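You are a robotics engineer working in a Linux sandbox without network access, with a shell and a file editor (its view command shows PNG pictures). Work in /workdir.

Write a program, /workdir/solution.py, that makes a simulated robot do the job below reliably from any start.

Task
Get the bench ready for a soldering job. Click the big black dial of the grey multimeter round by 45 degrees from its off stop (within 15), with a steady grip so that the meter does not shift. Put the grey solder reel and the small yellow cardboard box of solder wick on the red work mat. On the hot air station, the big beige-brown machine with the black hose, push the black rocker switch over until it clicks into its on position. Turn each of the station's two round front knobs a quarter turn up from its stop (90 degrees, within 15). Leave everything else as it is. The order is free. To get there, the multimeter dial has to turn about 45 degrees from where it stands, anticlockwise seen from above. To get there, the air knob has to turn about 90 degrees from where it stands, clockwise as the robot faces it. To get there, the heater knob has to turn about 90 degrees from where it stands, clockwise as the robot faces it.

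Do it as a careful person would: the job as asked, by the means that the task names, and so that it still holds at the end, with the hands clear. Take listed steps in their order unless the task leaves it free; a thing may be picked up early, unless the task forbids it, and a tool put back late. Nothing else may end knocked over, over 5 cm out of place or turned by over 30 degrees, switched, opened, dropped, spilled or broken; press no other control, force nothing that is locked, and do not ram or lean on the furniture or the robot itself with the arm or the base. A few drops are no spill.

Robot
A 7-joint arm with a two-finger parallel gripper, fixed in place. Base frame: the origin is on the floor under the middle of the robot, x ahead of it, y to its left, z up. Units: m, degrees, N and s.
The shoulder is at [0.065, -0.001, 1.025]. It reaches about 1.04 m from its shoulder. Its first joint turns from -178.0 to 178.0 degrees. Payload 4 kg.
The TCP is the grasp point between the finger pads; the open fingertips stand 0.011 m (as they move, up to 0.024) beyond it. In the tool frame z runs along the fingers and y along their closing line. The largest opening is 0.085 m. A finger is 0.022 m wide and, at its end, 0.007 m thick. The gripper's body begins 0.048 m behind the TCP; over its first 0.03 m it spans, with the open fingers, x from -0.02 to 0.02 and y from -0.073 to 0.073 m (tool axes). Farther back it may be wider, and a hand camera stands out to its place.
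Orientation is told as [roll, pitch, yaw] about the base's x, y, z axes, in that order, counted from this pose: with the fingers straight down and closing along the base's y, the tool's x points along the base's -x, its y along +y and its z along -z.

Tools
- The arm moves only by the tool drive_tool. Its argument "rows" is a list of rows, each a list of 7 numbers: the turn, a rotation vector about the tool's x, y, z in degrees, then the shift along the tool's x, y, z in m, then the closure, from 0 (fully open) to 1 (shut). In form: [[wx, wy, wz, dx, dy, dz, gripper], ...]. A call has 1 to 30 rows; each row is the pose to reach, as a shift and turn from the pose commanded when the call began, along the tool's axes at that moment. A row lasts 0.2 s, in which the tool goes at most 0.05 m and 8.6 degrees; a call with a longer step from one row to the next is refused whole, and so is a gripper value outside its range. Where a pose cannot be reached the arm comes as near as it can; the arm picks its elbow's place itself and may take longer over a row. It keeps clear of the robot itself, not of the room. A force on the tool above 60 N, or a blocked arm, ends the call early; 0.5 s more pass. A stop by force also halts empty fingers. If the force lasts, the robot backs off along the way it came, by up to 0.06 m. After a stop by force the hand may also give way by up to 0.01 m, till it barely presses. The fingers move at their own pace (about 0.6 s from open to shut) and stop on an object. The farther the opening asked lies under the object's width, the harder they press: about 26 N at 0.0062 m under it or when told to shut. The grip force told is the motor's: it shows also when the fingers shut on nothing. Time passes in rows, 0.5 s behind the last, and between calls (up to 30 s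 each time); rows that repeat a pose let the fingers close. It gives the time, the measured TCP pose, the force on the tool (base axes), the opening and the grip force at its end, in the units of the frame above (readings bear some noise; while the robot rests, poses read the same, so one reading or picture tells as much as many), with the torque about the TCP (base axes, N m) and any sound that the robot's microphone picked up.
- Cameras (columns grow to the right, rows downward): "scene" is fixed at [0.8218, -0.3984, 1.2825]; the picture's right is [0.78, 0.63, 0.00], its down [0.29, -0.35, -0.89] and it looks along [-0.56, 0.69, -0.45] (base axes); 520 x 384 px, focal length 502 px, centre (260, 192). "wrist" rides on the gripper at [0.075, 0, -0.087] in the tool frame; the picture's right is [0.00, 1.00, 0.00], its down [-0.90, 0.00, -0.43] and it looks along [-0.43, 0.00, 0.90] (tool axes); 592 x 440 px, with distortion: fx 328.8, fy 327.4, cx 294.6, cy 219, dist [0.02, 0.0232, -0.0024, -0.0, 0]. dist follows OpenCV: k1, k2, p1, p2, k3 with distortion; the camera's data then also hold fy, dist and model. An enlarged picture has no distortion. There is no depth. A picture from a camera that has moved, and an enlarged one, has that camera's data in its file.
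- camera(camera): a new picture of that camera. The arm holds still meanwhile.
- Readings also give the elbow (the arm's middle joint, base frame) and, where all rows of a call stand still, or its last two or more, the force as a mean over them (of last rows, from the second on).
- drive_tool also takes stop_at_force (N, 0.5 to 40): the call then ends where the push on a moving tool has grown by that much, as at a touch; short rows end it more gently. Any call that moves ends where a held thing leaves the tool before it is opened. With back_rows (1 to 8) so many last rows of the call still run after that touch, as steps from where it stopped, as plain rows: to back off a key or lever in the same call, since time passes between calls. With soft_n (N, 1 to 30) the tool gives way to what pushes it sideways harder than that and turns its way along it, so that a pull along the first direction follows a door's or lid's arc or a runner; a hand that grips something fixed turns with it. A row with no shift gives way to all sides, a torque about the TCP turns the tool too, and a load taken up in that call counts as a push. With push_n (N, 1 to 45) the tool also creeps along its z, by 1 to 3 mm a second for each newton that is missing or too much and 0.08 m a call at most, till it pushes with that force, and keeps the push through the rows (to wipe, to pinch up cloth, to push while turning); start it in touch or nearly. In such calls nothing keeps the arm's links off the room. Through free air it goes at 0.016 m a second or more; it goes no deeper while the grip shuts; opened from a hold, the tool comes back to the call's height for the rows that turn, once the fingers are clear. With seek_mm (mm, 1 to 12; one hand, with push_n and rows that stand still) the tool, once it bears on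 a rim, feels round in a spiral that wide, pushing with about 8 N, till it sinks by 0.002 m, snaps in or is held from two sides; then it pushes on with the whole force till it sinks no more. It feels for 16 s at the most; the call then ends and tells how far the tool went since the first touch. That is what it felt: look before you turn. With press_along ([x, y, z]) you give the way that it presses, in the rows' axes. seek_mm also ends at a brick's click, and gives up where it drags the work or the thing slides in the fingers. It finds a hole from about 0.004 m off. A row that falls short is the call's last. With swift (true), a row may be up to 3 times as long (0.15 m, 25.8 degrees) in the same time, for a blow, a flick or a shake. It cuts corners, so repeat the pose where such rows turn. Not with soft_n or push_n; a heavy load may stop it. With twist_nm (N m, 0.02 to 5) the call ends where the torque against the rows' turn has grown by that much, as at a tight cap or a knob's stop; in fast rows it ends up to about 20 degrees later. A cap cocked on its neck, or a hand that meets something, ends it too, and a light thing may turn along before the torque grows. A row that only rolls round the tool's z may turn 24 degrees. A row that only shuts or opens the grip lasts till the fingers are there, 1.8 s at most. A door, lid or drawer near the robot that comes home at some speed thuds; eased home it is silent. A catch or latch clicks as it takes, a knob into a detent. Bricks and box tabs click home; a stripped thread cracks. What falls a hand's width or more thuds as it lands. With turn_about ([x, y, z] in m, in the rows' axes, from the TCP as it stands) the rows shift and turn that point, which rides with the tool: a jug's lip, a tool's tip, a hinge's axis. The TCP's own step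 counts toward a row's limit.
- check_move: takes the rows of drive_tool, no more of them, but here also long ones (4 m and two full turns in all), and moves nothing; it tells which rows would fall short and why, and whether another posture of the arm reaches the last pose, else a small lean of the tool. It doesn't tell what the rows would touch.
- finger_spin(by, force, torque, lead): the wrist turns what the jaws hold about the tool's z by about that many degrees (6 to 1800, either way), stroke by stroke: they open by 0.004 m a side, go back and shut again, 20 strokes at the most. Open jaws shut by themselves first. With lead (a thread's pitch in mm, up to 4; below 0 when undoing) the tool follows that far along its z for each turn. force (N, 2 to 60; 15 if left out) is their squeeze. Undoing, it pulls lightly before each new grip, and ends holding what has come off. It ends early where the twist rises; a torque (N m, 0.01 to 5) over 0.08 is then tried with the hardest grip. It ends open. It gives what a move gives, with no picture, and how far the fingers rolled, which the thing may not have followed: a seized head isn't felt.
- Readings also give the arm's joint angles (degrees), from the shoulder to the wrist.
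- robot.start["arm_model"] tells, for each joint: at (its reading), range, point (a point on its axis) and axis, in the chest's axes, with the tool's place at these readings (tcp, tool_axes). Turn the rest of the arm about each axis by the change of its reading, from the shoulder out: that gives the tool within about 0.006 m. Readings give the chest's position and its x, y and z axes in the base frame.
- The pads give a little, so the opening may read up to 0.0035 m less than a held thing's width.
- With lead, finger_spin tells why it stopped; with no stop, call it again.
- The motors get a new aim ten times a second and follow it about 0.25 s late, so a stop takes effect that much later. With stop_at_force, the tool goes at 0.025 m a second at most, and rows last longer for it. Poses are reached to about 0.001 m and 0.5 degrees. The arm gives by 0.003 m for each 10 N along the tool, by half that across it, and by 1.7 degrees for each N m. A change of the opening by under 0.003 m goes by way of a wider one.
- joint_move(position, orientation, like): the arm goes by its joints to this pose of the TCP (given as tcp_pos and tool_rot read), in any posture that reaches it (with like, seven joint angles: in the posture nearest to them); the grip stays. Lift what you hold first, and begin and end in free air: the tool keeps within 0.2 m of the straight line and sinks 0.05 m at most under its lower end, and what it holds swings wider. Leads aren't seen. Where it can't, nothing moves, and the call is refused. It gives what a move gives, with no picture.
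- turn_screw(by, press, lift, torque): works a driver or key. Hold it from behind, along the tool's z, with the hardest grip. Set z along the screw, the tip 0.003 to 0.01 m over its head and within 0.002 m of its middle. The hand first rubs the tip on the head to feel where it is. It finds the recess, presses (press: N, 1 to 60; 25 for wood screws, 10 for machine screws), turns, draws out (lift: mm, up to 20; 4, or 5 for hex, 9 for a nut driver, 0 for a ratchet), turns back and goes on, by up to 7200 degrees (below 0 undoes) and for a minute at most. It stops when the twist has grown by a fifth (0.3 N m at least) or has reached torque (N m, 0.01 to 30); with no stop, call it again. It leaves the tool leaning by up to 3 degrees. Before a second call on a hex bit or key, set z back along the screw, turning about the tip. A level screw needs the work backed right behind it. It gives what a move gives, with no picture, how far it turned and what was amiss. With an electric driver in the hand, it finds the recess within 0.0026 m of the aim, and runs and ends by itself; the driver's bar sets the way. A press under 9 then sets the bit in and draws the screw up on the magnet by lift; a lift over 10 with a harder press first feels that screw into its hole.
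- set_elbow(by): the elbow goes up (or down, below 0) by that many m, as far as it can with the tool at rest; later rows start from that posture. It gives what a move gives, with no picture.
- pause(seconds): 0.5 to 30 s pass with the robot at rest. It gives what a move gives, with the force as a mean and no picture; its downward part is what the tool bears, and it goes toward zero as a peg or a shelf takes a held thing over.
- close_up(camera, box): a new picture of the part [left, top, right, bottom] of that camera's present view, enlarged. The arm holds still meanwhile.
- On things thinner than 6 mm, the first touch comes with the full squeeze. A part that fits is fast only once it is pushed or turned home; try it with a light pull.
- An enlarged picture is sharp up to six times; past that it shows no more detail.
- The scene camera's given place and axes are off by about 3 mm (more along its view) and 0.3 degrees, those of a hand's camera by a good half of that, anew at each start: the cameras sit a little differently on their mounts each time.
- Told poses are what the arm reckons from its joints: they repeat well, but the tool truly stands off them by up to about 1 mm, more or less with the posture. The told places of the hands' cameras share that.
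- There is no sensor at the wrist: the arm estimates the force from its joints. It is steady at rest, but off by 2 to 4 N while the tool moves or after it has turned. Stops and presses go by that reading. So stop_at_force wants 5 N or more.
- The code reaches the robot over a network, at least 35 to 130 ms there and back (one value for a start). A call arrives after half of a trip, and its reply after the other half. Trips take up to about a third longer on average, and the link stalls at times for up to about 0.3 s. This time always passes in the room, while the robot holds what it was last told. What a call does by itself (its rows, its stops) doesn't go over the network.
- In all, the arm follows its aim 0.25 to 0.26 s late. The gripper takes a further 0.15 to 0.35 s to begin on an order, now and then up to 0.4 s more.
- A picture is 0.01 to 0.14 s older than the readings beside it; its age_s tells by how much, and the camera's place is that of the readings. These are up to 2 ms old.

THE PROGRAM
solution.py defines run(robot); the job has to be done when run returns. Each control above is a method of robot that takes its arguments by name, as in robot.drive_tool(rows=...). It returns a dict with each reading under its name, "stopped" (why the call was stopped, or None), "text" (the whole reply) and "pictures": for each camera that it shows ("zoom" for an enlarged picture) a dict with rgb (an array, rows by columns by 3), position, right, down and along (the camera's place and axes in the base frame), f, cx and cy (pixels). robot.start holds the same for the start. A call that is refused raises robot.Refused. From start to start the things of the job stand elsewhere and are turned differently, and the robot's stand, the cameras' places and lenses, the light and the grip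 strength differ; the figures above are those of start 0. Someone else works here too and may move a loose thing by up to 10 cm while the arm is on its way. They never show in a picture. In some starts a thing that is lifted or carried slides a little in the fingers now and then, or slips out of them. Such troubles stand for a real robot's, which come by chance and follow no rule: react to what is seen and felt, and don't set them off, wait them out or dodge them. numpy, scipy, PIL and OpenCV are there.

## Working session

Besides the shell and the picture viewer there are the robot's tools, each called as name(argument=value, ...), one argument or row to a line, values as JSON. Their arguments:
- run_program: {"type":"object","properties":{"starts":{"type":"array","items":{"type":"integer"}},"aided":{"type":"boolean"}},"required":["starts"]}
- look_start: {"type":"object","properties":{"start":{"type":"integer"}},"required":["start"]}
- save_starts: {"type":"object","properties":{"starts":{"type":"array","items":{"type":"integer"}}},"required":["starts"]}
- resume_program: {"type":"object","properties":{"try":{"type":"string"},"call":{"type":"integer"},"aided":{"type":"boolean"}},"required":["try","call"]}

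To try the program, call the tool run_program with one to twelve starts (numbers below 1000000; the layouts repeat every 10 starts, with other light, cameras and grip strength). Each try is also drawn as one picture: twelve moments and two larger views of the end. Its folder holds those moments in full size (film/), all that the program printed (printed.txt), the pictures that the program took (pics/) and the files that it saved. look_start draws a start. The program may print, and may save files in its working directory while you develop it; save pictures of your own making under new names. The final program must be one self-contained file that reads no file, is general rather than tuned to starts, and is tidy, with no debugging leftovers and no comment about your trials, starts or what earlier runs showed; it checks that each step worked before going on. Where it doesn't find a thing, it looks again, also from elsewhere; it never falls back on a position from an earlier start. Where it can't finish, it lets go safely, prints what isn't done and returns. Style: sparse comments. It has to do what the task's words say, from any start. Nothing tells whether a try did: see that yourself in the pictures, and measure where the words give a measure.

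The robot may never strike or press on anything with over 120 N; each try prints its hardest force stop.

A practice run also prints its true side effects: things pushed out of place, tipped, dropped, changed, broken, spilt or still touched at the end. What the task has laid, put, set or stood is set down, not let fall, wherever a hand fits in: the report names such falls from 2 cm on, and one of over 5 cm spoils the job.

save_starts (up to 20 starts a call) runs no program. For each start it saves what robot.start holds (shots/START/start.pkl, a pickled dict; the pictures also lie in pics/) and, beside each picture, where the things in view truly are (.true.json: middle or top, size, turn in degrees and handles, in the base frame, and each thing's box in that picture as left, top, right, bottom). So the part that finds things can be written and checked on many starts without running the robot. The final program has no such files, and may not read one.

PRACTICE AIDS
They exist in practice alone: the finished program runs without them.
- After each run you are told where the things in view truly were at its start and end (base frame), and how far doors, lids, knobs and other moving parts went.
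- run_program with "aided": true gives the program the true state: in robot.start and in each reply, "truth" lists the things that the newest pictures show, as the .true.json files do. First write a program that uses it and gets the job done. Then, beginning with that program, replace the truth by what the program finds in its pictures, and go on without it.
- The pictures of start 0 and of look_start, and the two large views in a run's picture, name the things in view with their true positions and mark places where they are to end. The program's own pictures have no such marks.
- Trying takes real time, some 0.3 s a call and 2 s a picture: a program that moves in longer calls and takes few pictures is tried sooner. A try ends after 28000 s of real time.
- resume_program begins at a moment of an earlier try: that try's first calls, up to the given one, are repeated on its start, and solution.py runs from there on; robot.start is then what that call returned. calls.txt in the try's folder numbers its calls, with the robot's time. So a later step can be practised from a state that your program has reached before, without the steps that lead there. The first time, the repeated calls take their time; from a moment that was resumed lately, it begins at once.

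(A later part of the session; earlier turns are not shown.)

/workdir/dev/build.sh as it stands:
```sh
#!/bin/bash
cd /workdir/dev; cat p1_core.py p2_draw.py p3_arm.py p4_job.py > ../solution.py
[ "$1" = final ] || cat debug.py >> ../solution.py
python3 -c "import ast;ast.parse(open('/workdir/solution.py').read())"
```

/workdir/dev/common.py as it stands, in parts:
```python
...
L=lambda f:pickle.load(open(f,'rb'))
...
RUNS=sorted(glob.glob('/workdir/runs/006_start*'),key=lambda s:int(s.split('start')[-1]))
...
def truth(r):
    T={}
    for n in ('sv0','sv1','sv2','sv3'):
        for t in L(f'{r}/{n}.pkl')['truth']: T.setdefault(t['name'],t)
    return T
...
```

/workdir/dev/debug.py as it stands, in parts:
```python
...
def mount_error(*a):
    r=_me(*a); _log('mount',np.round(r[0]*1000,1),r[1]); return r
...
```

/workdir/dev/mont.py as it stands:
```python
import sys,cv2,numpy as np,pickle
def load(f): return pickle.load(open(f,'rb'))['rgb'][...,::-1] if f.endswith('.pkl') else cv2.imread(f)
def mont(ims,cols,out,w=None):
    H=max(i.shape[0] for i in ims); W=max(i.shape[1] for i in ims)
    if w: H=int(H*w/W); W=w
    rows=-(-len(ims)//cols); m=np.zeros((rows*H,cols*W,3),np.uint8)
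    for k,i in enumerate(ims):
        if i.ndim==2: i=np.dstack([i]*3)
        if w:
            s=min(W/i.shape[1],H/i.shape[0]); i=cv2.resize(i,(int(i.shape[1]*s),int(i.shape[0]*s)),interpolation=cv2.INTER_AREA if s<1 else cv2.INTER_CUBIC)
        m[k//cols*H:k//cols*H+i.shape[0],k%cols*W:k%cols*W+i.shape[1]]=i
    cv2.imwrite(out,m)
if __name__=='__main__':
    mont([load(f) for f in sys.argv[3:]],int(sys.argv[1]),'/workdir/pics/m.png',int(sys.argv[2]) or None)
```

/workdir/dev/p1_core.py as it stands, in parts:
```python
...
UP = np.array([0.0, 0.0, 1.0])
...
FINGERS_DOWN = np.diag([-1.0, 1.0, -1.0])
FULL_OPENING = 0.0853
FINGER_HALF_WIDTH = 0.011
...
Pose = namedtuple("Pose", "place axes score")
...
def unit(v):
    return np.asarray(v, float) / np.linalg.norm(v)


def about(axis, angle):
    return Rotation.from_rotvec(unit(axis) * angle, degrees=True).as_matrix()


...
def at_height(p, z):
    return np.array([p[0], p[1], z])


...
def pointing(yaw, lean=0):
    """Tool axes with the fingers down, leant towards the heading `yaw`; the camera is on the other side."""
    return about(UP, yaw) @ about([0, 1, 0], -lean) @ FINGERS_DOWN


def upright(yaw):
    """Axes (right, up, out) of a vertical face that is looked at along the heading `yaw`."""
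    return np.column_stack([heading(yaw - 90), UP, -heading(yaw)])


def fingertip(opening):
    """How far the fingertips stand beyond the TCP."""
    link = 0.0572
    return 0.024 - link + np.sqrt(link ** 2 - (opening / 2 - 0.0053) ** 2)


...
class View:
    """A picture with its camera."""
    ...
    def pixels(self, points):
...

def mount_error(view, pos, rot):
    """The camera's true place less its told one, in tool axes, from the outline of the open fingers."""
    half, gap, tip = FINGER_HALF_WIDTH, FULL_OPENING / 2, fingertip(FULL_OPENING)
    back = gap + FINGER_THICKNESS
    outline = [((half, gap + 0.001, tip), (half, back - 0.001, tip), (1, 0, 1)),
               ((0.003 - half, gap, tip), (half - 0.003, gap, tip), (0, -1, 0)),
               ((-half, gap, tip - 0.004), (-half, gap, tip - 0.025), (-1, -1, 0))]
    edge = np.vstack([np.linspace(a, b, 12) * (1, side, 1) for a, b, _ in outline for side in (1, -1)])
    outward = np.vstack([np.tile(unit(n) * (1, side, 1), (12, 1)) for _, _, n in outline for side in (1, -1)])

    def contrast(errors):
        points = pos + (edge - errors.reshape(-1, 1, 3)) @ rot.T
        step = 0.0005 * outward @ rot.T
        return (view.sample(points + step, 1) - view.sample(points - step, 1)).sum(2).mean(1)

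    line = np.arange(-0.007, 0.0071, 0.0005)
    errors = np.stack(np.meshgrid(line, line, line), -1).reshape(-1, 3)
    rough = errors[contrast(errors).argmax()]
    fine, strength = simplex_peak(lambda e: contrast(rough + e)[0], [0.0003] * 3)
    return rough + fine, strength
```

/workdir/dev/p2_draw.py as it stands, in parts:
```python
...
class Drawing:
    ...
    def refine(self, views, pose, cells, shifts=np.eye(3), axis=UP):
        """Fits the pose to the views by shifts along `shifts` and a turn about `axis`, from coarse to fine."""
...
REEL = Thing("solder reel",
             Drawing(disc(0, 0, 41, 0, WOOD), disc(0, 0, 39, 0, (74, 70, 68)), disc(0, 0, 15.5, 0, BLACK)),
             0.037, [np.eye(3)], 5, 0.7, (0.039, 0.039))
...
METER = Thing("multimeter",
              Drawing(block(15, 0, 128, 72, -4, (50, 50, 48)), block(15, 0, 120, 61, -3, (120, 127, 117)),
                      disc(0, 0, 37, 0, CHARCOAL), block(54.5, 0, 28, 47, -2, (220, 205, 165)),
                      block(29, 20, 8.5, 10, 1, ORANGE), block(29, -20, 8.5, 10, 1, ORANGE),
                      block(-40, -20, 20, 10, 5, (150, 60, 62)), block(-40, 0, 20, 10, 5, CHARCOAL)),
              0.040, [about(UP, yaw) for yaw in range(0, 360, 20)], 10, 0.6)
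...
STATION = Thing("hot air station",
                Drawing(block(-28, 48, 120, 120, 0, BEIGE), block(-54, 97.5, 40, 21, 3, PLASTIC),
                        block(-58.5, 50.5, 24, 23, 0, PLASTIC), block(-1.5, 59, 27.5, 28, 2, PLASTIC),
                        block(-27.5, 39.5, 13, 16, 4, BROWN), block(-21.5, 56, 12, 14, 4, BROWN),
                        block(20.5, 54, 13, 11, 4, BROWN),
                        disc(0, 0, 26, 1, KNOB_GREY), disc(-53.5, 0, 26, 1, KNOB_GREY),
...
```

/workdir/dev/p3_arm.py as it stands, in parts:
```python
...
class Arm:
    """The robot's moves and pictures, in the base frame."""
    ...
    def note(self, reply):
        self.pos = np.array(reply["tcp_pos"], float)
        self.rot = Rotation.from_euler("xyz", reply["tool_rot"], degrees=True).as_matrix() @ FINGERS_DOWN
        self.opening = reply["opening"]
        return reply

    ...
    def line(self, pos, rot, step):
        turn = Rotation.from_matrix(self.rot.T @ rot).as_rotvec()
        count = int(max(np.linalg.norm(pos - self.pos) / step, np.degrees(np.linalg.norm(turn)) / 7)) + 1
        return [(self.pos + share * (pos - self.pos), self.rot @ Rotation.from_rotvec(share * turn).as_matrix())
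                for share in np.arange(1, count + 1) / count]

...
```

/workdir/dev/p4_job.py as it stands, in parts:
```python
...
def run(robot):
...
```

```bash
cd /workdir && sed -n '8,75p' runs/008_start1/log.txt | grep -v "^view" | cut -c1-175 | sed 's/  */ /g' | head -52
```

```text
 7.6 [0.3416, 0.1905, 1.1002] [18.1, 0.2, -55.9] J [57.5, -10.5, 19.3, 108.1, 5.0, 63.7, 84.5] F [0.4, -1.7, 0.8] w 0.0853 
 9.1 [0.3846, 0.0989, 1.1002] [18.2, 0.1, -73.3] J [52.1, -11.7, 27.9, 108.4, 8.4, 64.1, 80.4] F [1.5, -1.8, -0.3] w 0.0853 
 10.5 [0.4003, 0.0007, 1.1] [18.2, -0.2, -89.7] J [44.0, -12.9, 34.2, 108.6, 11.3, 64.4, 77.7] F [1.2, -1.4, 0.7] w 0.0853 
 12.8 [0.3853, -0.0989, 1.1004] [17.7, -0.3, -107.0] J [37.6, -14.6, 41.4, 108.2, 15.0, 66.0, 73.2] F [2.5, -1.9, 0.6] w 0.0853 
guess solder reel ['[0.3465 0.4514 0.798 ] yaw 11.3 s 0.86', '[0.8136 0.0755 0.798 ] yaw 5.4 s 0.66', '[0.6164 0.5271 0.798 ] yaw 20.4 s 0.56'] bench 0.7610000000000002
guess solder wick box ['[0.3212 0.3619 0.779 ] yaw 8.4 s 0.77', '[0.878 0.3325 0.779 ] yaw 107.1 s 0.74'] bench 0.7610000000000002
guess multimeter ['[0.6815 0.0123 0.801 ] yaw 40.6 s 0.73', '[0.5589 0.4654 0.801 ] yaw -35.1 s 0.52', '[0.7967 0.2068 0.801 ] yaw 91.1 s 0.49'] bench 0.7610000000000002
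guess hot air station ['[0.5524 0.5536 0.785 ] yaw -37.3 s 0.63', '[0.6219 0.6194 0.785 ] yaw 2.2 s 0.38'] bench 0.7610000000000002
 40.2 [0.3928, 0.3356, 1.1006] [0.1, 0.1, 1.2] J [43.9, 22.2, -1.8, 68.7, 0.6, 89.1, 135.6] F [0.0, -1.0, -0.3] w 0.0853 
 42.5 [0.3921, 0.3343, 0.8406] [0.0, 0.1, 1.3] J [43.1, 35.6, -2.9, 98.1, 2.3, 46.5, 134.2] F [0.7, -1.2, 0.4] w 0.0853 
 44.4 [0.3963, 0.1649, 0.8414] [0.0, 0.0, 1.2] J [23.1, 26.4, -3.8, 116.8, 2.9, 36.9, 152.4] F [0.6, -1.0, -0.1] w 0.0853 
mount [ 0.8 -3.6 -3.7] 0.5111983418464661
 48.0 [0.3956, 0.166, 1.0995] [-0.2, -0.1, 1.3] J [20.3, 8.7, -7.2, 87.2, 1.3, 84.2, 153.7] F [-0.6, -2.1, -0.9] w 0.0853 
 50.3 [0.3464, 0.4518, 1.0995] [-0.2, 0.1, 27.8] J [47.9, 33.6, -21.3, 52.4, 11.8, 95.9, 143.0] F [0.6, -0.9, -0.8] w 0.0853 
overlook solder reel [0.3473 0.4508 0.798 ] yaw -1.2 s 0.89
grip (np.float64(73.75106999338523), 0.039)
 66.3 [0.3473, 0.451, 1.0999] [0.0, 0.2, 74.0] J [70.3, 32.8, 27.7, 53.9, -14.6, 96.4, -154.1] F [2.4, -2.7, 0.6] w 0.0853 
 68.5 [0.3477, 0.4518, 0.8525] [0.0, -0.3, 73.5] J [71.2, 42.4, 24.0, 84.5, -19.2, 57.0, -148.8] F [1.6, -1.3, 0.4] w 0.0853 
 69.8 [0.3476, 0.4515, 0.8524] [0.0, -0.3, 73.5] J [71.2, 42.3, 24.0, 84.5, -19.2, 56.9, -148.8] F [1.6, -1.3, 0.1] w 0.0653 
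still solder reel [0.3487 0.4522 0.7942] yaw -0.8 s 0.91
 70.9 [0.3484, 0.4525, 0.8262] [0.0, -0.2, 73.5] J [70.8, 44.6, 23.2, 85.7, -20.2, 53.7, -148.0] F [2.2, -2.1, 1.2] w 0.0653 
 73.5 [0.3488, 0.4515, 0.7872] [0.0, -0.2, 73.5] J [70.0, 47.9, 22.0, 87.3, -21.8, 48.8, -146.7] F [0.0, -0.6, 0.2] w 0.0653 
still solder reel [0.3488 0.4523 0.7951] yaw 23.2 s 0.89
 75.6 [0.3488, 0.4516, 0.7878] [0.0, -0.3, 73.5] J [70.0, 47.9, 22.0, 87.3, -21.8, 48.8, -146.7] F [0.3, -0.2, 0.0] w 0.0387 
 76.8 [0.3492, 0.4515, 0.8065] [0.0, -0.3, 73.5] J [70.4, 46.2, 22.7, 86.6, -21.1, 51.1, -147.1] F [-0.5, -0.5, -2.0] w 0.0387 
 80.6 [0.5064, 0.1869, 0.8059] [0.3, -0.1, 38.6] J [41.6, 42.7, 30.5, 98.1, -28.5, 47.1, -139.3] F [-3.1, 0.7, -0.5] w 0.0375 
 81.4 [0.5066, 0.1871, 0.8059] [0.2, -0.1, 38.7] J [41.7, 42.7, 30.5, 98.1, -28.4, 47.1, -139.4] F [-3.2, 0.4, -0.3] w 0.0375 
 82.7 [0.5073, 0.188, 0.8052] [0.3, -0.2, 38.8] J [41.5, 42.7, 30.4, 98.0, -28.6, 47.0, -139.1] F [-1.8, 1.7, -0.6] w 0.0372 stopped in row 3: the force on the tool changed
 84.0 [0.5073, 0.188, 0.8052] [0.3, -0.3, 38.8] J [41.6, 42.7, 30.4, 98.1, -28.6, 46.9, -139.1] F [-1.5, 1.7, 0.7] w 0.0372 stopped in row 3: the force on the tool changed 
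 85.3 [0.5072, 0.1878, 0.8051] [0.3, -0.3, 38.8] J [41.6, 42.7, 30.4, 98.1, -28.6, 46.9, -139.0] F [-1.6, 2.0, 0.3] w 0.0372 stopped in row 3: the force on the tool changed
 86.7 [0.5073, 0.1866, 0.8053] [-0.1, -0.1, 38.8] J [42.0, 42.8, 30.7, 98.1, -28.3, 46.8, -139.4] F [0.1, 0.2, 0.1] w 0.0653 
 88.3 [0.5074, 0.1866, 0.8553] [-0.2, -0.2, 38.8] J [43.7, 38.2, 33.5, 95.8, -25.1, 53.4, -141.9] F [0.1, 0.3, -0.2] w 0.0653 
 90.5 [0.5076, 0.1858, 1.1] [-0.2, -0.2, 38.8] J [45.1, 25.9, 39.2, 67.5, -16.0, 91.5, -150.6] F [-0.6, -0.4, -0.1] w 0.0653 
 91.9 [0.5076, 0.1859, 1.0999] [-0.1, -0.2, 38.8] J [45.1, 26.0, 39.1, 67.5, -16.0, 91.5, -150.6] F [-0.4, -0.1, 0.2] w 0.0853 
 107.5 [0.5077, 0.187, 1.0999] [0.0, 0.1, -7.2] J [12.4, 25.1, -17.4, 65.5, 7.3, 90.4, 144.6] F [-0.2, 0.4, 0.7] w 0.0853 
overlook solder reel [0.5119 0.1924 0.798 ] yaw -12.6 s 0.87
 110.1 [0.3211, 0.3623, 1.0996] [0.1, -0.1, 24.0] J [43.9, 19.1, -15.2, 74.1, 4.9, 87.2, 145.5] F [-0.6, 0.6, 0.8] w 0.0853 
overlook solder wick box [0.3212 0.3592 0.779 ] yaw 8.5 s 0.96
grip (np.float64(98.48894869891294), 0.04)
 125.4 [0.3216, 0.3593, 1.1] [0.0, 0.1, 98.6] J [60.0, 18.0, 9.0, 74.9, -2.7, 87.4, -132.7] F [1.1, -1.0, 0.3] w 0.0853 
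 127.7 [0.3212, 0.3594, 0.8335] [0.1, 0.1, 98.6] J [57.6, 33.6, 5.5, 104.1, -4.4, 42.6, -131.2] F [1.3, -0.1, 1.4] w 0.0853 
 129.0 [0.3212, 0.3594, 0.8336] [0.1, 0.1, 98.6] J [57.6, 33.6, 5.5, 104.1, -4.4, 42.6, -131.2] F [1.3, -0.2, 1.1] w 0.0665 
still solder wick box [0.3228 0.3577 0.7845] yaw 8.7 s 0.81
 130.1 [0.3222, 0.3573, 0.816] [0.1, 0.1, 98.6] J [57.2, 35.4, 5.3, 105.2, -4.8, 39.9, -130.6] F [0.7, 0.0, 1.1] w 0.0665 
 131.9 [0.3229, 0.3584, 0.7924] [0.1, 0.2, 98.6] J [57.1, 38.1, 5.1, 105.8, -5.3, 36.5, -130.2] F [1.3, -0.4, 0.7] w 0.0665 
still solder wick box [0.3225 0.361 0.7776] yaw 8.6 s 0.82
 134.0 [0.323, 0.3585, 0.7932] [0.1, 0.1, 98.6] J [57.0, 38.0, 5.1, 105.8, -5.3, 36.6, -130.1] F [1.5, -0.5, 0.4] w 0.0393 
 135.0 [0.3233, 0.3588, 0.8106] [0.1, 0.1, 98.6] J [57.3, 36.1, 5.5, 105.1, -5.1, 39.2, -130.3] F [0.8, -0.2, -1.3] w 0.0393 
 137.5 [0.47, 0.2566, 0.811] [0.4, -0.3, 76.9] J [38.7, 39.7, 11.0, 97.3, -10.8, 44.1, -125.4] F [0.2, 0.2, -1.3] w 0.0393 
 138.3 [0.4699, 0.2566, 0.8114] [0.3, -0.3, 77.0] J [38.8, 39.6, 11.1, 97.4, -10.7, 44.0, -125.5] F [0.7, 0.1, -1.4] w 0.0393 
 141.4 [0.4702, 0.2563, 0.7931] [0.3, -0.2, 77.0] J [38.0, 41.4, 9.9, 98.1, -10.4, 41.4, -125.7] F [-0.7, -0.1, 1.5] w 0.0393 stopped in row 12: the force on the tool chang
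 143.1 [0.4702, 0.2563, 0.7931] [0.3, -0.2, 77.0] J [38.0, 41.4, 9.9, 98.1, -10.4, 41.4, -125.7] F [-0.4, -0.2, 0.9] w 0.066 
```

View /workdir/runs/008_start1/film.png

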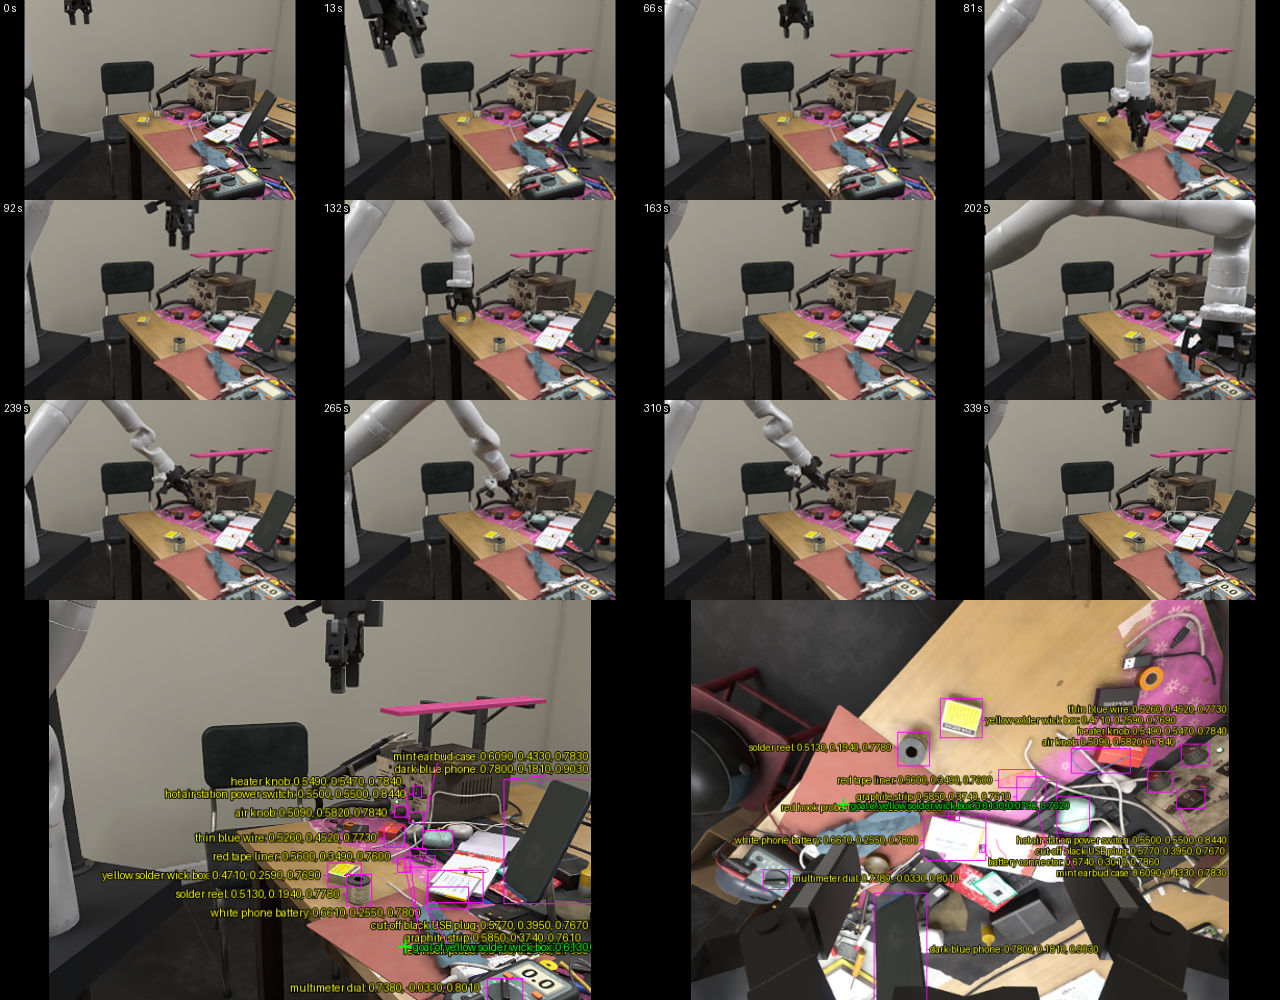

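```bash
cd /workdir && f(){ grep -v "^view" | cut -c1-185 | sed 's/  */ /g'; }; echo S3; grep -n "hot air" runs/008_start3/log.txt | head -3; sed -n '/overlook hot air/,$p' runs/008_start3/log.txt | f | head -5;  grep -B3 -m1 "overlook hot air" runs/008_start3/log.txt | f; echo S2; sed -n '/^lamps/,$p' runs/008_start2/log.txt | f | head -7; grep -h "^panel\|^mount" runs/008_start2/log.txt | uniq; echo S4;  grep -A8 -m1 "overlook solder wick" runs/008_start4/log.txt | f; grep -A12 -m1 "overlook solder wick" runs/008_start6/log.txt | f; grep -h "^mount" runs/008*/log.txt
cat > dev/lib.py <<'E'
from common import *
TR={int(r.split('start')[-1]):r for r in RUNS}
def load(run):
    n=int(run.split('start')[-1]); d=L(f'{run}/views.pkl'); return d['views'],truth(TR[n%10])
def V(d,cal=True): return View(d['pic'],d['shift'] if cal else 0.0)
E
cd dev; python3 - <<'E'
from lib import *
ims=[]
for r in ('008_start4','008_start6','008_start1'):
    vs,T=load('/workdir/runs/'+r); ims+=[d['pic']['rgb'][...,::-1] for d in vs if d['by']=='still_there' and 'wick' in d['thing']][:2]
mont(ims,6,'/workdir/pics/m.png',300)
E
```

```text
S3
21:guess hot air station ['[0.4784 0.4812 0.793 ] yaw -37.5 s 0.76', '[0.2295 0.2358 0.793 ] yaw -44.6 s 0.40', '[0.2656 0.1998 0.793 ] yaw -45.0 s 0.40'] bench 0.7690000000000002
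107:overlook hot air station [0.4786 0.4731 0.793 ] yaw -37.9 s 0.76
114:overlook hot air station [0.4782 0.4739 0.793 ] yaw -37.9 s 0.76
overlook hot air station [0.4786 0.4731 0.793 ] yaw -37.9 s 0.76
 198.6 [0.343, 0.3916, 0.9385] [-0.9, -37.4, 36.0] J [100.1, 18.8, 43.4, 126.4, 32.2, 6.8, 122.6] F [0.6, -2.3, -0.3] w 0.0848 
 201.3 [0.318, 0.3735, 0.9783] [-0.8, -37.5, 36.1] J [96.1, 8.2, 31.1, 126.6, 47.9, 19.7, 107.5] F [0.7, -2.6, -1.1] w 0.0848 
 202.7 [0.3176, 0.3731, 1.0999] [-0.8, -37.4, 36.1] J [93.8, -2.7, 24.2, 110.9, 31.6, 43.7, 128.8] F [-0.6, -2.8, -2.4] w 0.0848 
 203.4 [0.3179, 0.3734, 1.0994] [-0.9, -37.5, 36.1] J [93.8, -2.6, 24.2, 110.9, 31.8, 43.7, 128.6] F [-0.7, -3.1, -2.0] w 0.0848 
 179.1 [0.6034, -0.085, 1.0995] [0.0, -0.1, 39.8] J [0.7, 34.8, 22.6, 49.6, -12.9, 97.5, -123.7] F [0.6, -2.0, 0.7] w 0.0848 
 194.6 [0.307, 0.2574, 1.1002] [0.2, -25.1, 52.4] J [116.5, -24.4, 47.9, 112.9, 27.7, 60.9, 156.4] F [-1.9, -3.2, -0.8] w 0.0848 
overlook hot air station [0.4786 0.4731 0.793 ] yaw -37.9 s 0.76
S2
lamps False
 268.6 [0.4371, 0.4998, 0.8549] [0.4, -45.0, 49.3] J [76.6, 41.9, 32.2, 114.8, 36.7, -22.8, 128.9] F [-1.0, 1.1, -0.6] w 0.0851 
 270.1 [0.4369, 0.4997, 0.8548] [0.3, -45.1, 49.3] J [76.8, 42.0, 32.3, 114.8, 36.5, -22.9, 129.0] F [-0.8, 1.0, -0.4] w 0.0 
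 271.3 [0.4553, 0.5223, 0.8546] [0.3, -45.1, 49.9] J [73.2, 43.3, 28.5, 109.1, 40.2, -19.4, 126.5] F [-1.9, -0.1, -0.9] w 0.0 
 274.9 [0.4605, 0.5299, 0.8551] [-0.1, -44.5, 50.1] J [71.5, 43.3, 26.0, 106.6, 42.4, -16.6, 125.1] F [0.2, 0.5, 0.1] w 0.0 stopped in row 15: the force on the tool changed by as muc
 276.3 [0.4367, 0.5001, 0.8558] [-0.2, -45.3, 50.2] J [77.1, 42.0, 32.8, 114.9, 36.7, -23.3, 129.3] F [1.6, -0.1, 0.1] w 0.0 
 277.5 [0.3803, 0.4719, 0.8961] [0.0, -40.1, 50.1] J [77.0, 29.5, 24.9, 119.0, 43.8, -8.7, 125.1] F [1.4, 1.7, 0.7] w 0.0 
mount [ 4.3 -0.6 -3.7] 0.5651638507843018
panel [0.4849 0.5553 0.7803] yaw -40.0 s 0.75
panel [0.4845 0.5551 0.7806] yaw -40.0 s 0.74
panel [0.4848 0.5549 0.7805] yaw -40.0 s 0.74
S4
overlook solder wick box [0.3138 0.2728 0.783 ] yaw -36.1 s 0.96
grip (np.float64(-36.06183205220281), 0.05)
 113.7 [0.3143, 0.2729, 1.0999] [0.0, -0.1, -35.9] J [35.9, 8.7, -13.2, 87.3, 2.1, 84.1, 95.0] F [0.4, -2.4, -2.6] w 0.0851 
 116.0 [0.3129, 0.2729, 0.8377] [-0.1, -0.1, -36.3] J [39.1, 27.1, -10.6, 117.2, 8.3, 36.4, 88.4] F [-0.3, -3.9, 0.4] w 0.0851 
 117.2 [0.3129, 0.273, 0.8377] [-0.1, -0.1, -36.3] J [39.1, 27.1, -10.6, 117.2, 8.3, 36.5, 88.4] F [-0.3, -4.2, 0.3] w 0.0765 
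still solder wick box None
 119.1 [0.3132, 0.2731, 0.8883] [0.0, -0.1, -36.3] J [37.4, 21.5, -12.5, 113.5, 6.5, 45.7, 90.0] F [-2.8, -2.8, -0.7] w 0.0765 
 121.0 [0.3138, 0.273, 1.0999] [0.1, -0.1, -36.3] J [34.2, 8.8, -15.2, 87.3, 2.4, 84.2, 94.2] F [0.1, -0.8, 0.2] w 0.0765 
overlook solder wick box [0.2172 0.4018 0.788 ] yaw -20.9 s 0.92
grip (np.float64(-20.868171013310874), 0.05)
 111.3 [0.2168, 0.4018, 1.0996] [-0.1, 0.2, -20.6] J [68.4, 16.3, 0.1, 77.2, -0.2, 86.6, 91.1] F [-1.0, 1.3, -1.1] w 0.0853 
 113.5 [0.2177, 0.4021, 0.843] [-0.2, -0.3, -21.1] J [66.7, 31.6, -2.6, 105.8, 2.4, 42.8, 88.1] F [-1.6, 2.6, 0.8] w 0.0853 
 114.5 [0.2182, 0.4019, 0.8433] [-0.1, -0.3, -21.1] J [66.8, 31.5, -2.6, 105.8, 2.5, 42.8, 88.1] F [-1.0, 2.7, 0.1] w 0.0764 
still solder wick box [0.2198 0.4038 0.7754] yaw -20.9 s 0.88
 115.9 [0.2197, 0.4042, 0.8069] [-0.2, -0.3, -21.2] J [66.7, 35.8, -2.7, 107.0, 3.1, 37.5, 87.5] F [-0.5, 1.4, 2.0] w 0.0764 
 117.9 [0.2202, 0.4039, 0.7817] [-0.1, -0.3, -21.1] J [66.6, 38.7, -2.7, 108.0, 3.6, 33.5, 87.1] F [0.0, 0.0, -1.6] w 0.0764 
still solder wick box None
 120.1 [0.2199, 0.4039, 0.8325] [-0.1, -0.3, -21.1] J [66.8, 32.9, -2.5, 106.0, 2.5, 41.3, 88.1] F [-0.6, 0.3, -1.5] w 0.0764 
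 122.3 [0.2199, 0.4021, 1.0994] [0.0, -0.3, -21.2] J [65.8, 16.5, -3.6, 77.1, 1.4, 86.4, 89.4] F [0.1, -0.1, -1.6] w 0.0764 
mount [ 0.8 -3.6 -3.7] 0.5111983418464661
mount [ 4.3 -0.6 -3.7] 0.5651638507843018
mount [ 0.  -0.4  0.5] 0.5953303575515747
mount [ 4.4  0.9 -2.9] 0.6001683473587036
mount [ 0.5 -0.5 -1.5] 0.5769981741905212
mount [ 1.7 -0.4  2.8] 0.5510761737823486
```

View /workdir/pics/m.png

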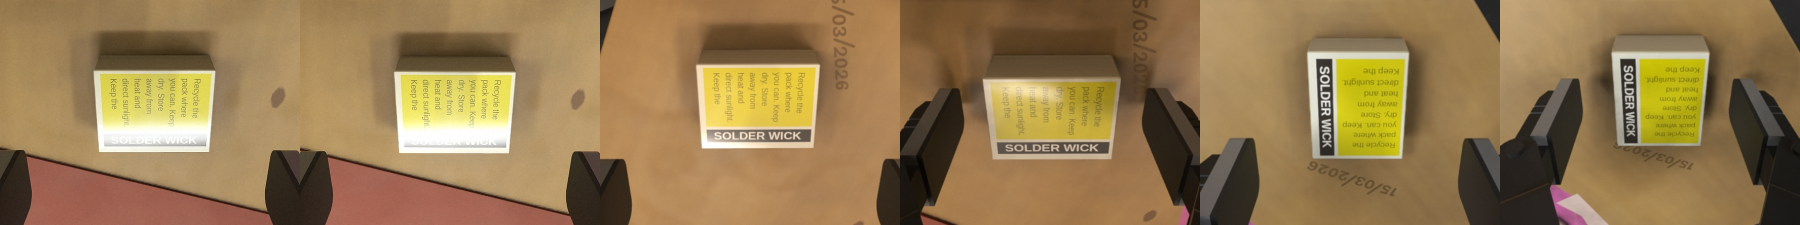

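```bash
cd /workdir && for s in 3 0 1; do grep -A3 "^jm" runs/006_start$s/printed.txt | sed -n '5,9p' | cut -c1-150 | sed 's/err \[[^]]*\]//; s/ F .*//'; echo; done; grep -o "J \[[^]]*\]" runs/004_start10/printed.txt | awk 'NR%4==1' | tr '\n' ' '; echo; for s in 5 6; do sed -n '/overlook hot air/,$p' runs/008_start$s/log.txt | grep -o "J \[[^]]*\]" | head -75 | awk 'NR%5==1' | tr '\n' ' '; echo; done
cd dev; cat > t9.py <<'E'
from lib import *
import sys
A=[]
for run in sys.argv[1:]:
    vs,T=load(run); out=[]
    e=[d['rot'].T@d['shift'] for d in vs][-1]
    d0=np.array(T['multimeter dial']['pivot']); dv=[d for d in vs if d['by']=='read_dial'][:2]
    p=METER.drawing.refine([V(d) for d in dv],Pose(d0,about(UP,40),0),(4,1.5)); ed=dv[0]['rot'].T@(p.place-d0)
    c=at_height(T['solder reel']['centre'],.797); rv=[d for d in vs if d['by']=='still_there' and 'reel' in d['thing']][:2]
    er=[]
    for d in rv:
        q=REEL.drawing.refine([V(d)],Pose(c,np.eye(3),0),(4,1)); er.append(d['rot'].T@(q.place-c))
    sv=[d for d in vs if d['by']=='approach_station'][:2]; h=np.array(T['heater knob']['pivot']); es=np.full(3,np.nan)
    if sv: q=STATION.drawing.refine([V(d) for d in sv],Pose(h,upright(48.6),0),(4,1.5)); es=pointing(48.6,40).T@(q.place-h)
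    print(run[-7:],'mount',np.round(e*1000,1),'dial',np.round(ed*1000,1),'reel',*np.round(np.array(er)*1000,1),'panel',np.round(es*1000,1))
E
python3 t9.py ../runs/007_start0 ../runs/008_start*
```

```text
J [41.8, 18.4, -28.1, 107.7, 46.2, 26.6, 125.9] J [69.5, 49.9, -7.3, 91.1, 78.6, 31.8, 93.4] J [42.5, 52.5, -25.9, 97.1, 121.2, 12.2, 54.3] J [73.9, 50.4, 24.4, 98.7, 67.9, -21.5, 85.0] J [103.8, 65.1, 57.8, 90.5, 115.5, -21.4, 27.7] J [75.0, 41.1, 26.2, 106.7, 74.0, -22.0, 81.7] J [110.7, 79.4, 72.5, 87.6, 127.3, -27.1, 16.6] J [110.5, 79.3, 72.4, 87.7, 126.7, -27.1, 17.2] J [92.0, 56.9, 43.3, 95.3, 111.2, -10.5, 43.4] J [91.8, 56.7, 43.5, 95.3, 110.5, -11.2, 44.1] J [110.7, 79.6, 72.8, 87.7, 126.4, -27.4, 17.3] J [101.0, 50.5, 51.8, 102.5, 115.1, -14.5, 39.8] J [57.1, 42.3, -6.1, 103.5, 129.9, 16.3, 42.6] 
J [48.3, 35.6, -34.9, 109.8, 87.7, 43.8, 67.3] J [51.5, 47.1, -30.0, 99.5, 93.1, 42.7, 90.8] J [27.8, 56.7, -39.9, 98.8, 115.8, 16.8, 72.3] J [28.2, 56.4, -39.0, 98.5, 115.0, 15.6, 72.8] J [29.0, 55.8, -37.6, 98.8, 117.6, 15.3, 69.5] J [33.3, 33.2, -35.0, 116.7, 107.3, 23.3, 73.3] J [59.9, 58.3, -19.3, 91.2, 98.0, 55.1, 96.1] J [60.2, 58.1, -18.6, 91.5, 98.1, 54.4, 95.9] J [60.9, 58.0, -18.0, 91.3, 97.4, 54.5, 95.8] J [61.2, 57.9, -17.4, 91.3, 97.2, 54.0, 95.7] J [34.5, 32.8, -33.6, 117.0, 108.1, 23.0, 71.8] J [30.5, 46.8, -35.7, 107.7, 128.1, 27.6, 63.0] J [29.2, 45.4, -37.6, 113.2, 130.9, 30.9, 58.7] J [35.8, 32.1, -31.5, 116.9, 107.7, 21.3, 72.0] J [15.1, 15.0, -15.3, 79.7, 4.0, 85.7, 146.2] 
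J [97.1, 33.3, 27.1, 107.4, 45.3, 18.7, 93.5] J [87.5, 45.5, 19.3, 95.7, 50.3, 17.9, 112.7] J [58.8, 49.1, 1.7, 98.0, 51.8, -10.3, 112.6] J [57.0, 49.0, -1.1, 97.4, 51.5, -8.1, 114.0] J [57.6, 49.1, -0.1, 97.7, 51.7, -9.1, 113.8] J [84.6, 30.9, 26.1, 115.5, 44.9, -3.8, 118.0] J [96.3, 62.6, 35.9, 87.1, 44.8, 23.0, 119.6] J [96.5, 62.9, 36.2, 86.8, 43.8, 23.3, 120.2] J [96.3, 62.7, 35.7, 86.9, 45.1, 23.4, 119.5] J [95.3, 62.1, 34.1, 86.4, 46.1, 24.5, 119.4] J [84.9, 30.9, 26.7, 115.8, 45.6, -4.5, 117.4] J [82.2, 44.9, 33.2, 106.8, 42.9, -16.3, 117.3] J [86.8, 43.9, 38.1, 112.6, 40.6, -20.2, 118.2] J [86.7, 31.4, 29.0, 116.2, 47.9, -5.7, 114.6] J [24.5, 12.8, -11.0, 82.2, 2.6, 84.9, 147.5] 
_start0 mount [ 2.  -1.4 -2.4] dial [ 2.3  0.9 -1.5] reel [ 3.   0.1 -1.7] [ 2.4 -0.   0.3] panel [1.2 0.8 3.7]
_start1 mount [ 0.8 -3.6 -3.7] dial [ 1.4 17.   9.5] reel [-0.6 -1.5  2.8] [-1.8 -1.6  2.8] panel [-1.  -0.6  3.4]
_start2 mount [ 4.3 -0.6 -3.7] dial [ 2.6  0.4 -1.9] reel [ 3.4  0.2 -3. ] [-27.6  -9.4   7.9] panel [0.6 0.9 4.3]
_start3 mount [ 0.  -0.4  0.5] dial [ 1.6 -1.6 -1. ] reel [ 2.5  0.3 -2.9] [0.7 0.1 0.2] panel [nan nan nan]
_start4 mount [ 4.4  0.9 -2.9] dial [ 3.9  0.6 -3. ] reel [ 4.7  0.2 -2.8] [3.  0.2 0.4] panel [nan nan nan]
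_start5 mount [ 0.5 -0.5 -1.5] dial [ 1.5  1.4 -1.2] reel [-122.5    7.8  152. ] [-76.   29.7 104.6] panel [-0.3  1.7  2.4]
_start6 mount [ 1.7 -0.4  2.8] dial [ 1.8  0.8 -2. ] reel [0.6 0.6 3.5] [-0.9  0.6  3.4] panel [-0.7  0.   3.2]
```

```bash
cd /workdir && grep -n "joint_move" runs/008_start3/calls.txt | cut -c1-160 | sed -n '8,12p'; sed -n '/^ *8[0-9][ .:]/p' runs/008_start3/calls.txt | cut -c1-120 | head -12; for s in 3 0 1 4 8; do grep "J \[" runs/006_start$s/printed.txt | tail -7 | head -4 | grep -o "J \[[^]]*\]" | tr '\n' ' '; echo; done
```

```text
61:61 132.7 s joint_move
63:63 136.3 s joint_move
65:65 151.3 s joint_move
84:84 194.6 s joint_move
90:90 205.8 s joint_move
80 173.3 s close_up
81 174.5 s drive_tool
82 174.5 s close_up
83 179.1 s drive_tool
84 194.6 s joint_move
85 194.6 s close_up
86 198.6 s drive_tool
87 201.3 s drive_tool
88 202.7 s drive_tool
89 203.4 s drive_tool
```

```bash
cd /workdir && cat runs/006_start3/printed.txt | head -5 | cut -c1-200; cat > dev/ex6.py <<'E'
def run(robot):
    import types
    first=dict(robot.start); 
    a=Arm.__new__(Arm); a.robot=robot; a.closure=0.; a.note(robot.start); a.base=np.array([.06,0,0]); a.safe_height=1.1
    cam=np.array([0.075,0,-0.086]); look=unit([-0.43,0,0.9])
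    facing=lambda t,d,R:t-R@(cam+d*look)
    h=np.array([0.484,0.483,0.784]); Q=upright(48.6); k=h+Q@(-0.027,0.03,0.015)
    def chk(pos,rot):
        rows=[[*Rotation.from_matrix(a.rot.T@r).as_rotvec(degrees=True).tolist(),*(a.rot.T@(p-a.pos)).tolist(),0.] for p,r in a.line(pos,rot,.035)]
        print('  check',robot.check_move(rows=rows)['text'][:330].replace('\n',' / '))
    R=pointing(28.6,40); chk(facing(k,.25,R),R)
    R=pointing(48.6,25)
    for like in ([35,30,-40,95,50,40,130],[10,20,-60,105,70,50,110],[0,30,-70,105,90,60,90]):
        for d in (.46,.38):
            p=at_height(facing(k,d,R),1.1 if d>.4 else 1.05)
            r=a.note(robot.joint_move(position=p.tolist(),orientation=Rotation.from_matrix(R@FINGERS_DOWN).as_euler('xyz',degrees=True).tolist(),like=like))
            print(like,d,r['tcp_pos'],r['joint angles'],r['elbow'])
            R2=pointing(28.6,40); chk(facing(k,.25,R2),R2)
E
cat dev/p1_core.py dev/p2_draw.py dev/p3_arm.py dev/ex6.py > solution.py
```

```text
(no output)
```

resume_program(
  try="008_start3",
  call=85,
)

```text
start 3: the program ran to its end; ended at 211 s after 13 calls; force stops 0; side effects: none; picture: runs/009_start3/film.png
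truly, at the start (base frame, m): multimeter dial middle [0.612, -0.059, 0.801], turned to 0.0 degrees (shut 0.0, open 225.0); solder reel middle [0.266, 0.253, 0.778], turned 91.0 degrees; red work mat top [0.432, 0.136, 0.762], turned -45.0 degrees; yellow solder wick box middle [0.179, 0.339, 0.769], turned 18.0 degrees; hot air station power switch middle [0.479, 0.48, 0.843], turned to -11.0 degrees (shut -11.0, open 11.0); air knob middle [0.438, 0.511, 0.784], turned to 0.0 degrees (shut 0.0, open 240.0); heater knob middle [0.478, 0.476, 0.784], turned to 0.0 degrees (shut 0.0, open 240.0); dark blue phone middle [0.668, 0.114, 0.903], turned -75.0 degrees; red rubber work mat middle [0.462, 0.159, 0.761], turned -45.0 degrees; white phone battery middle [0.553, 0.221, 0.782], turned -119.0 degrees; blue-grey rag middle [0.535, 0.107, 0.775], its own corners [[0.469, 0.157, 0.774], [0.552, 0.031, 0.778], [0.611, 0.056, 0.769], [0.504, 0.188, 0.77]], 86% lying open; red hook probe middle [0.506, 0.268, 0.768], turned -55.0 degrees; battery connector middle [0.579, 0.261, 0.788], turned to 40.0 degrees (shut 0.0, open 70.0); looped white cable middle [0.557, 0.125, 0.771]; flux tin middle [0.576, 0.129, 0.768], turned -45.0 degrees; red tape liner middle [0.481, 0.318, 0.762], turned -114.0 degrees
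truly, at the end (base frame, m): multimeter dial middle [0.612, -0.06, 0.801], turned to 45.0 degrees (shut 0.0, open 225.0); solder reel middle [0.438, 0.118, 0.78], turned 57.0 degrees; red work mat top [0.432, 0.136, 0.762], turned -45.0 degrees; yellow solder wick box middle [0.399, 0.192, 0.771], turned -24.0 degrees; hot air station power switch middle [0.479, 0.48, 0.843], turned to -11.0 degrees (shut -11.0, open 11.0); air knob middle [0.438, 0.511, 0.784], turned to 0.0 degrees (shut 0.0, open 240.0); heater knob middle [0.478, 0.476, 0.784], turned to 0.0 degrees (shut 0.0, open 240.0); black spares box middle [0.372, 0.395, 0.768], turned -85.0 degrees; black USB plug middle [0.324, 0.413, 0.765], turned 100.0 degrees; steel shim middle [0.311, 0.406, 0.761], turned -44.0 degrees; heat tape roll middle [0.344, 0.43, 0.766], turned -45.0 degrees; amber screw box middle [0.527, 0.516, 0.905], turned -23.0 degrees; hot air gun middle [0.34, 0.601, 0.885], turned -131.0 degrees; old grey cable middle [0.291, 0.443, 0.763]; thin blue wire middle [0.456, 0.381, 0.773]; cut-off black phone plug middle [0.295, 0.455, 0.763], turned -28.0 degrees
truly, parts that move: multimeter dial turns from 0 (shut) to 225 (open) degrees: 0 at the start, 0 to 45 on the way, 45 at the end; hot air station power switch turns from -11 (shut) to 11 (open) degrees: -11 at the start, -11 to -11 on the way, -11 at the end; air knob turns from 0 (shut) to 240 (open) degrees: 0 at the start, 0 to 0 on the way, 0 at the end; heater knob turns from 0 (shut) to 240 (open) degrees: 0 at the start, 0 to 0 on the way, 0 at the end; battery connector turns from 0 (shut) to 70 (open) degrees: 40 at the start, 40 to 40 on the way, 40 at the end; left mouse button turns from 0 (shut) to 1 (open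) degrees: -0 at the start, -0 to -0 on the way, -0 at the end; right mouse button turns from 0 (shut) to 1 (open) degrees: -0 at the start, -0 to -0 on the way, -0 at the end; mouse wheel turns from 0 (shut) to 360 (open) degrees: 0 at the start, 0 to 0 on the way, 0 at the end
  check would fall short: row 7 (row 7: the arm would meet the robot's body; short by 0.021 m and 2.0 degrees; another posture of the arm reaches the last pose)
[35, 30, -40, 95, 50, 40, 130] 0.46 [0.2878, 0.301, 1.0997] [62.8, -8.6, 6.6, 109.7, 5.0, 54.1, 170.8] [0.0359, -0.058, 1.441]
  check every row is in reach
[35, 30, -40, 95, 50, 40, 130] 0.38 [0.3286, 0.3476, 1.0497] [-0.7, 7.0, -59.6, 107.7, 14.2, 44.9, 163.1] [0.1051, -0.0091, 1.443]
  check every row is in reach
[10, 20, -60, 105, 70, 50, 110] 0.46 [0.2881, 0.3016, 1.0998] [-44.8, 18.6, -118.6, 108.0, 30.1, 60.1, 146.6] [0.1408, -0.1011, 1.4249]
  check every row is in reach
[10, 20, -60, 105, 70, 50, 110] 0.38 [0.3291, 0.3477, 1.0499] [-14.1, 26.6, -93.8, 107.7, 45.7, 57.2, 133.9] [0.2343, -0.0561, 1.4041]
  check every row is in reach
[0, 30, -70, 105, 90, 60, 90] 0.46 [0.288, 0.3015, 1.1002] [-33.4, 25.7, -117.3, 108.0, 39.9, 66.2, 135.8] [0.2002, -0.1102, 1.4058]
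  check every row is in reach
[0, 30, -70, 105, 90, 60, 90] 0.38 [0.3287, 0.3476, 1.0498] [-13.4, 28.5, -95.3, 107.5, 47.8, 59.2, 131.9] [0.2472, -0.0569, 1.3979]
  check every row is in reach
```

```bash
cd /workdir/dev && ./build.sh && cat >> lib.py <<'E'
def recal(vs):
    a,b=[d for d in vs if d['by']=='calibrate'][:2]; l,r=V(a,False),V(b,False); h=l.image.shape[1]//2; r.image[:,:h]=l.image[:,:h]
    return r,b['pos'],b['rot']
E
cat > t10.py <<'E'
from lib import *
ims=[]
for run in ['../runs/007_start0']+sorted(glob.glob('../runs/008_start*'))[1:6]:
    vs,T=load(run); v,pos,rot=recal(vs); e,s=mount_error(v,pos,rot); K=7
    cs=[d for d in vs if d['by']=='calibrate'][:2]
    for side,(x0,y0),d in ((-1,(140,255),cs[0]),(1,(400,255),cs[1])):
        c=cv2.resize(d['pic']['rgb'][y0:y0+95,x0:x0+55,::-1],None,fx=K,fy=K,interpolation=cv2.INTER_CUBIC)
        c=(255*(c/255.)**0.6).astype(np.uint8)
        h,g,t=.011,FULL_OPENING/2,fingertip(FULL_OPENING)
        P=np.array([(h,g+.007,t-.02),(h,g+.007,t),(h,g,t),(-h,g,t),(-h,g,t-.035)])*(1,side,1)
        u,w=v.pixels(pos+(P-e)@rot.T)
        cv2.polylines(c,[np.stack([(u-x0)*K,(w-y0)*K],-1).astype(np.int32)],False,(0,255,0),1)
        ims.append(c)
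mont(ims[:8],8,'/workdir/pics/m.png',230)
E
python3 t10.py
```

```text
(no output)
```

View /workdir/pics/m.png

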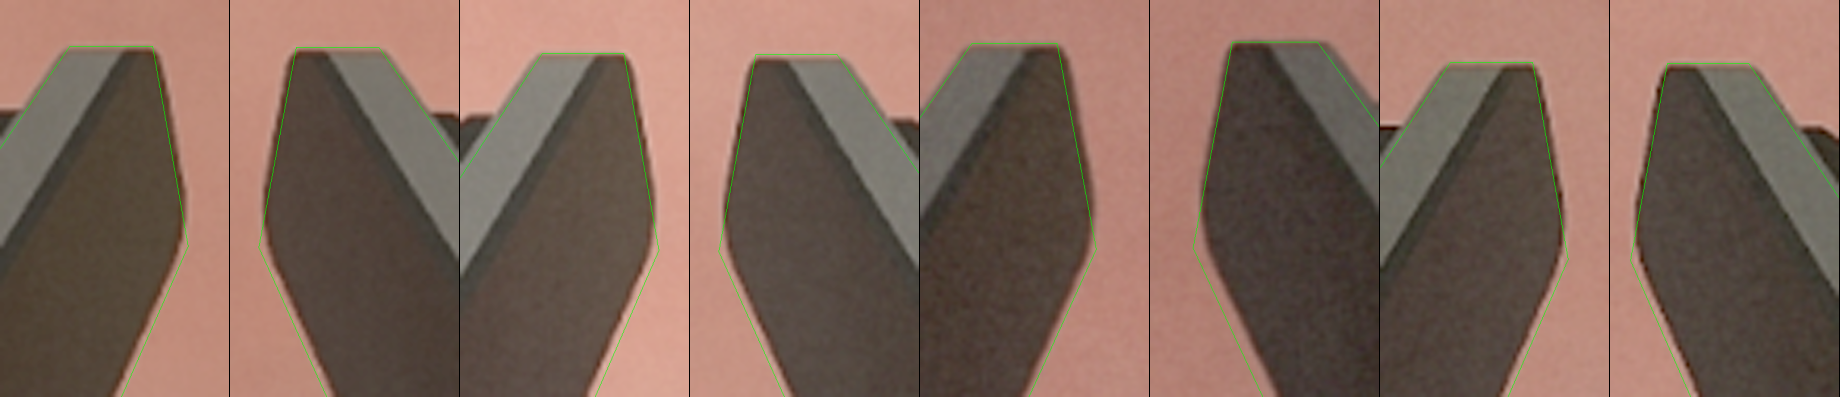

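```bash
cd /workdir/dev && cat > t11.py <<'E'
from lib import *
import inspect
src=open('p1_core.py').read(); src=src[src.index('def mount_error'):]
def make(near,far,gap,tip):
    s=src.replace('half, gap, tip = FINGER_HALF_WIDTH, FULL_OPENING / 2, fingertip(FULL_OPENING)',f'half, gap, tip, far = {near},{gap},{tip},{far}').replace('(-half, gap, tip - 0.004), (-half, gap, tip - 0.025)','(-far, gap, tip - 0.004), (-far, gap, tip - 0.025)')
    g=dict(globals()); exec(s,g); return g['mount_error']
D=[]
for run in ['../runs/007_start0','../runs/007_start1']+sorted(glob.glob('../runs/008_start*'))[1:6]:
    vs,T=load(run); d0=np.array(T['multimeter dial']['pivot']); dv=[d for d in vs if d['by']=='read_dial'][:2]
    p=METER.drawing.refine([V(d,False) for d in dv],Pose(d0,about(UP,40),0),(4,1.5))
    D.append((recal(vs),dv[0]['rot'].T@(p.place-d0)))
U=np.array([d[1] for d in D]); print('uncal',np.round(U.mean(0)*1000,1),np.round(U.std(0)*1000,1))
for prm in [(.011,.011,.04265,.0101),(.011,.0098,.04265,.011),(.011,.009,.04265,.011),(.0105,.0098,.04265,.011),(.0105,.0098,.0428,.0115),(.010,.010,.04265,.011)]:
    f=make(*prm); R=[f(*d[0]) for d in D]; E=np.array([r[0] for r in R]); X=E+U
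    print(prm,'mount mean',np.round(E.mean(0)*1000,1),'resid',np.round(X.mean(0)*1000,1),np.round(X.std(0)*1000,1),np.round(np.mean([r[1] for r in R]),3))
E
python3 t11.py
```

```text
uncal [0.1 1.2 0. ] [1.  1.5 2.4]
(0.011, 0.011, 0.04265, 0.0101) mount mean [ 2.1 -0.7 -1.6] resid [ 2.3  0.5 -1.6] [0.7 0.9 0.8] 0.571
(0.011, 0.0098, 0.04265, 0.011) mount mean [ 2.3 -0.8 -0.9] resid [ 2.4  0.4 -0.9] [0.7 1.  0.9] 0.724
(0.011, 0.009, 0.04265, 0.011) mount mean [ 2.7 -0.8 -1.2] resid [ 2.8  0.4 -1.2] [0.7 1.  0.9] 0.785
(0.0105, 0.0098, 0.04265, 0.011) mount mean [ 2.1 -0.8 -1.2] resid [ 2.2  0.4 -1.1] [0.7 1.  0.8] 0.77
(0.0105, 0.0098, 0.0428, 0.0115) mount mean [ 2.4 -0.8 -1. ] resid [ 2.5  0.4 -1. ] [0.8 1.  0.8] 0.773
(0.01, 0.01, 0.04265, 0.011) mount mean [ 1.8 -0.8 -1.3] resid [ 1.9  0.4 -1.3] [0.7 1.  0.8] 0.79
```

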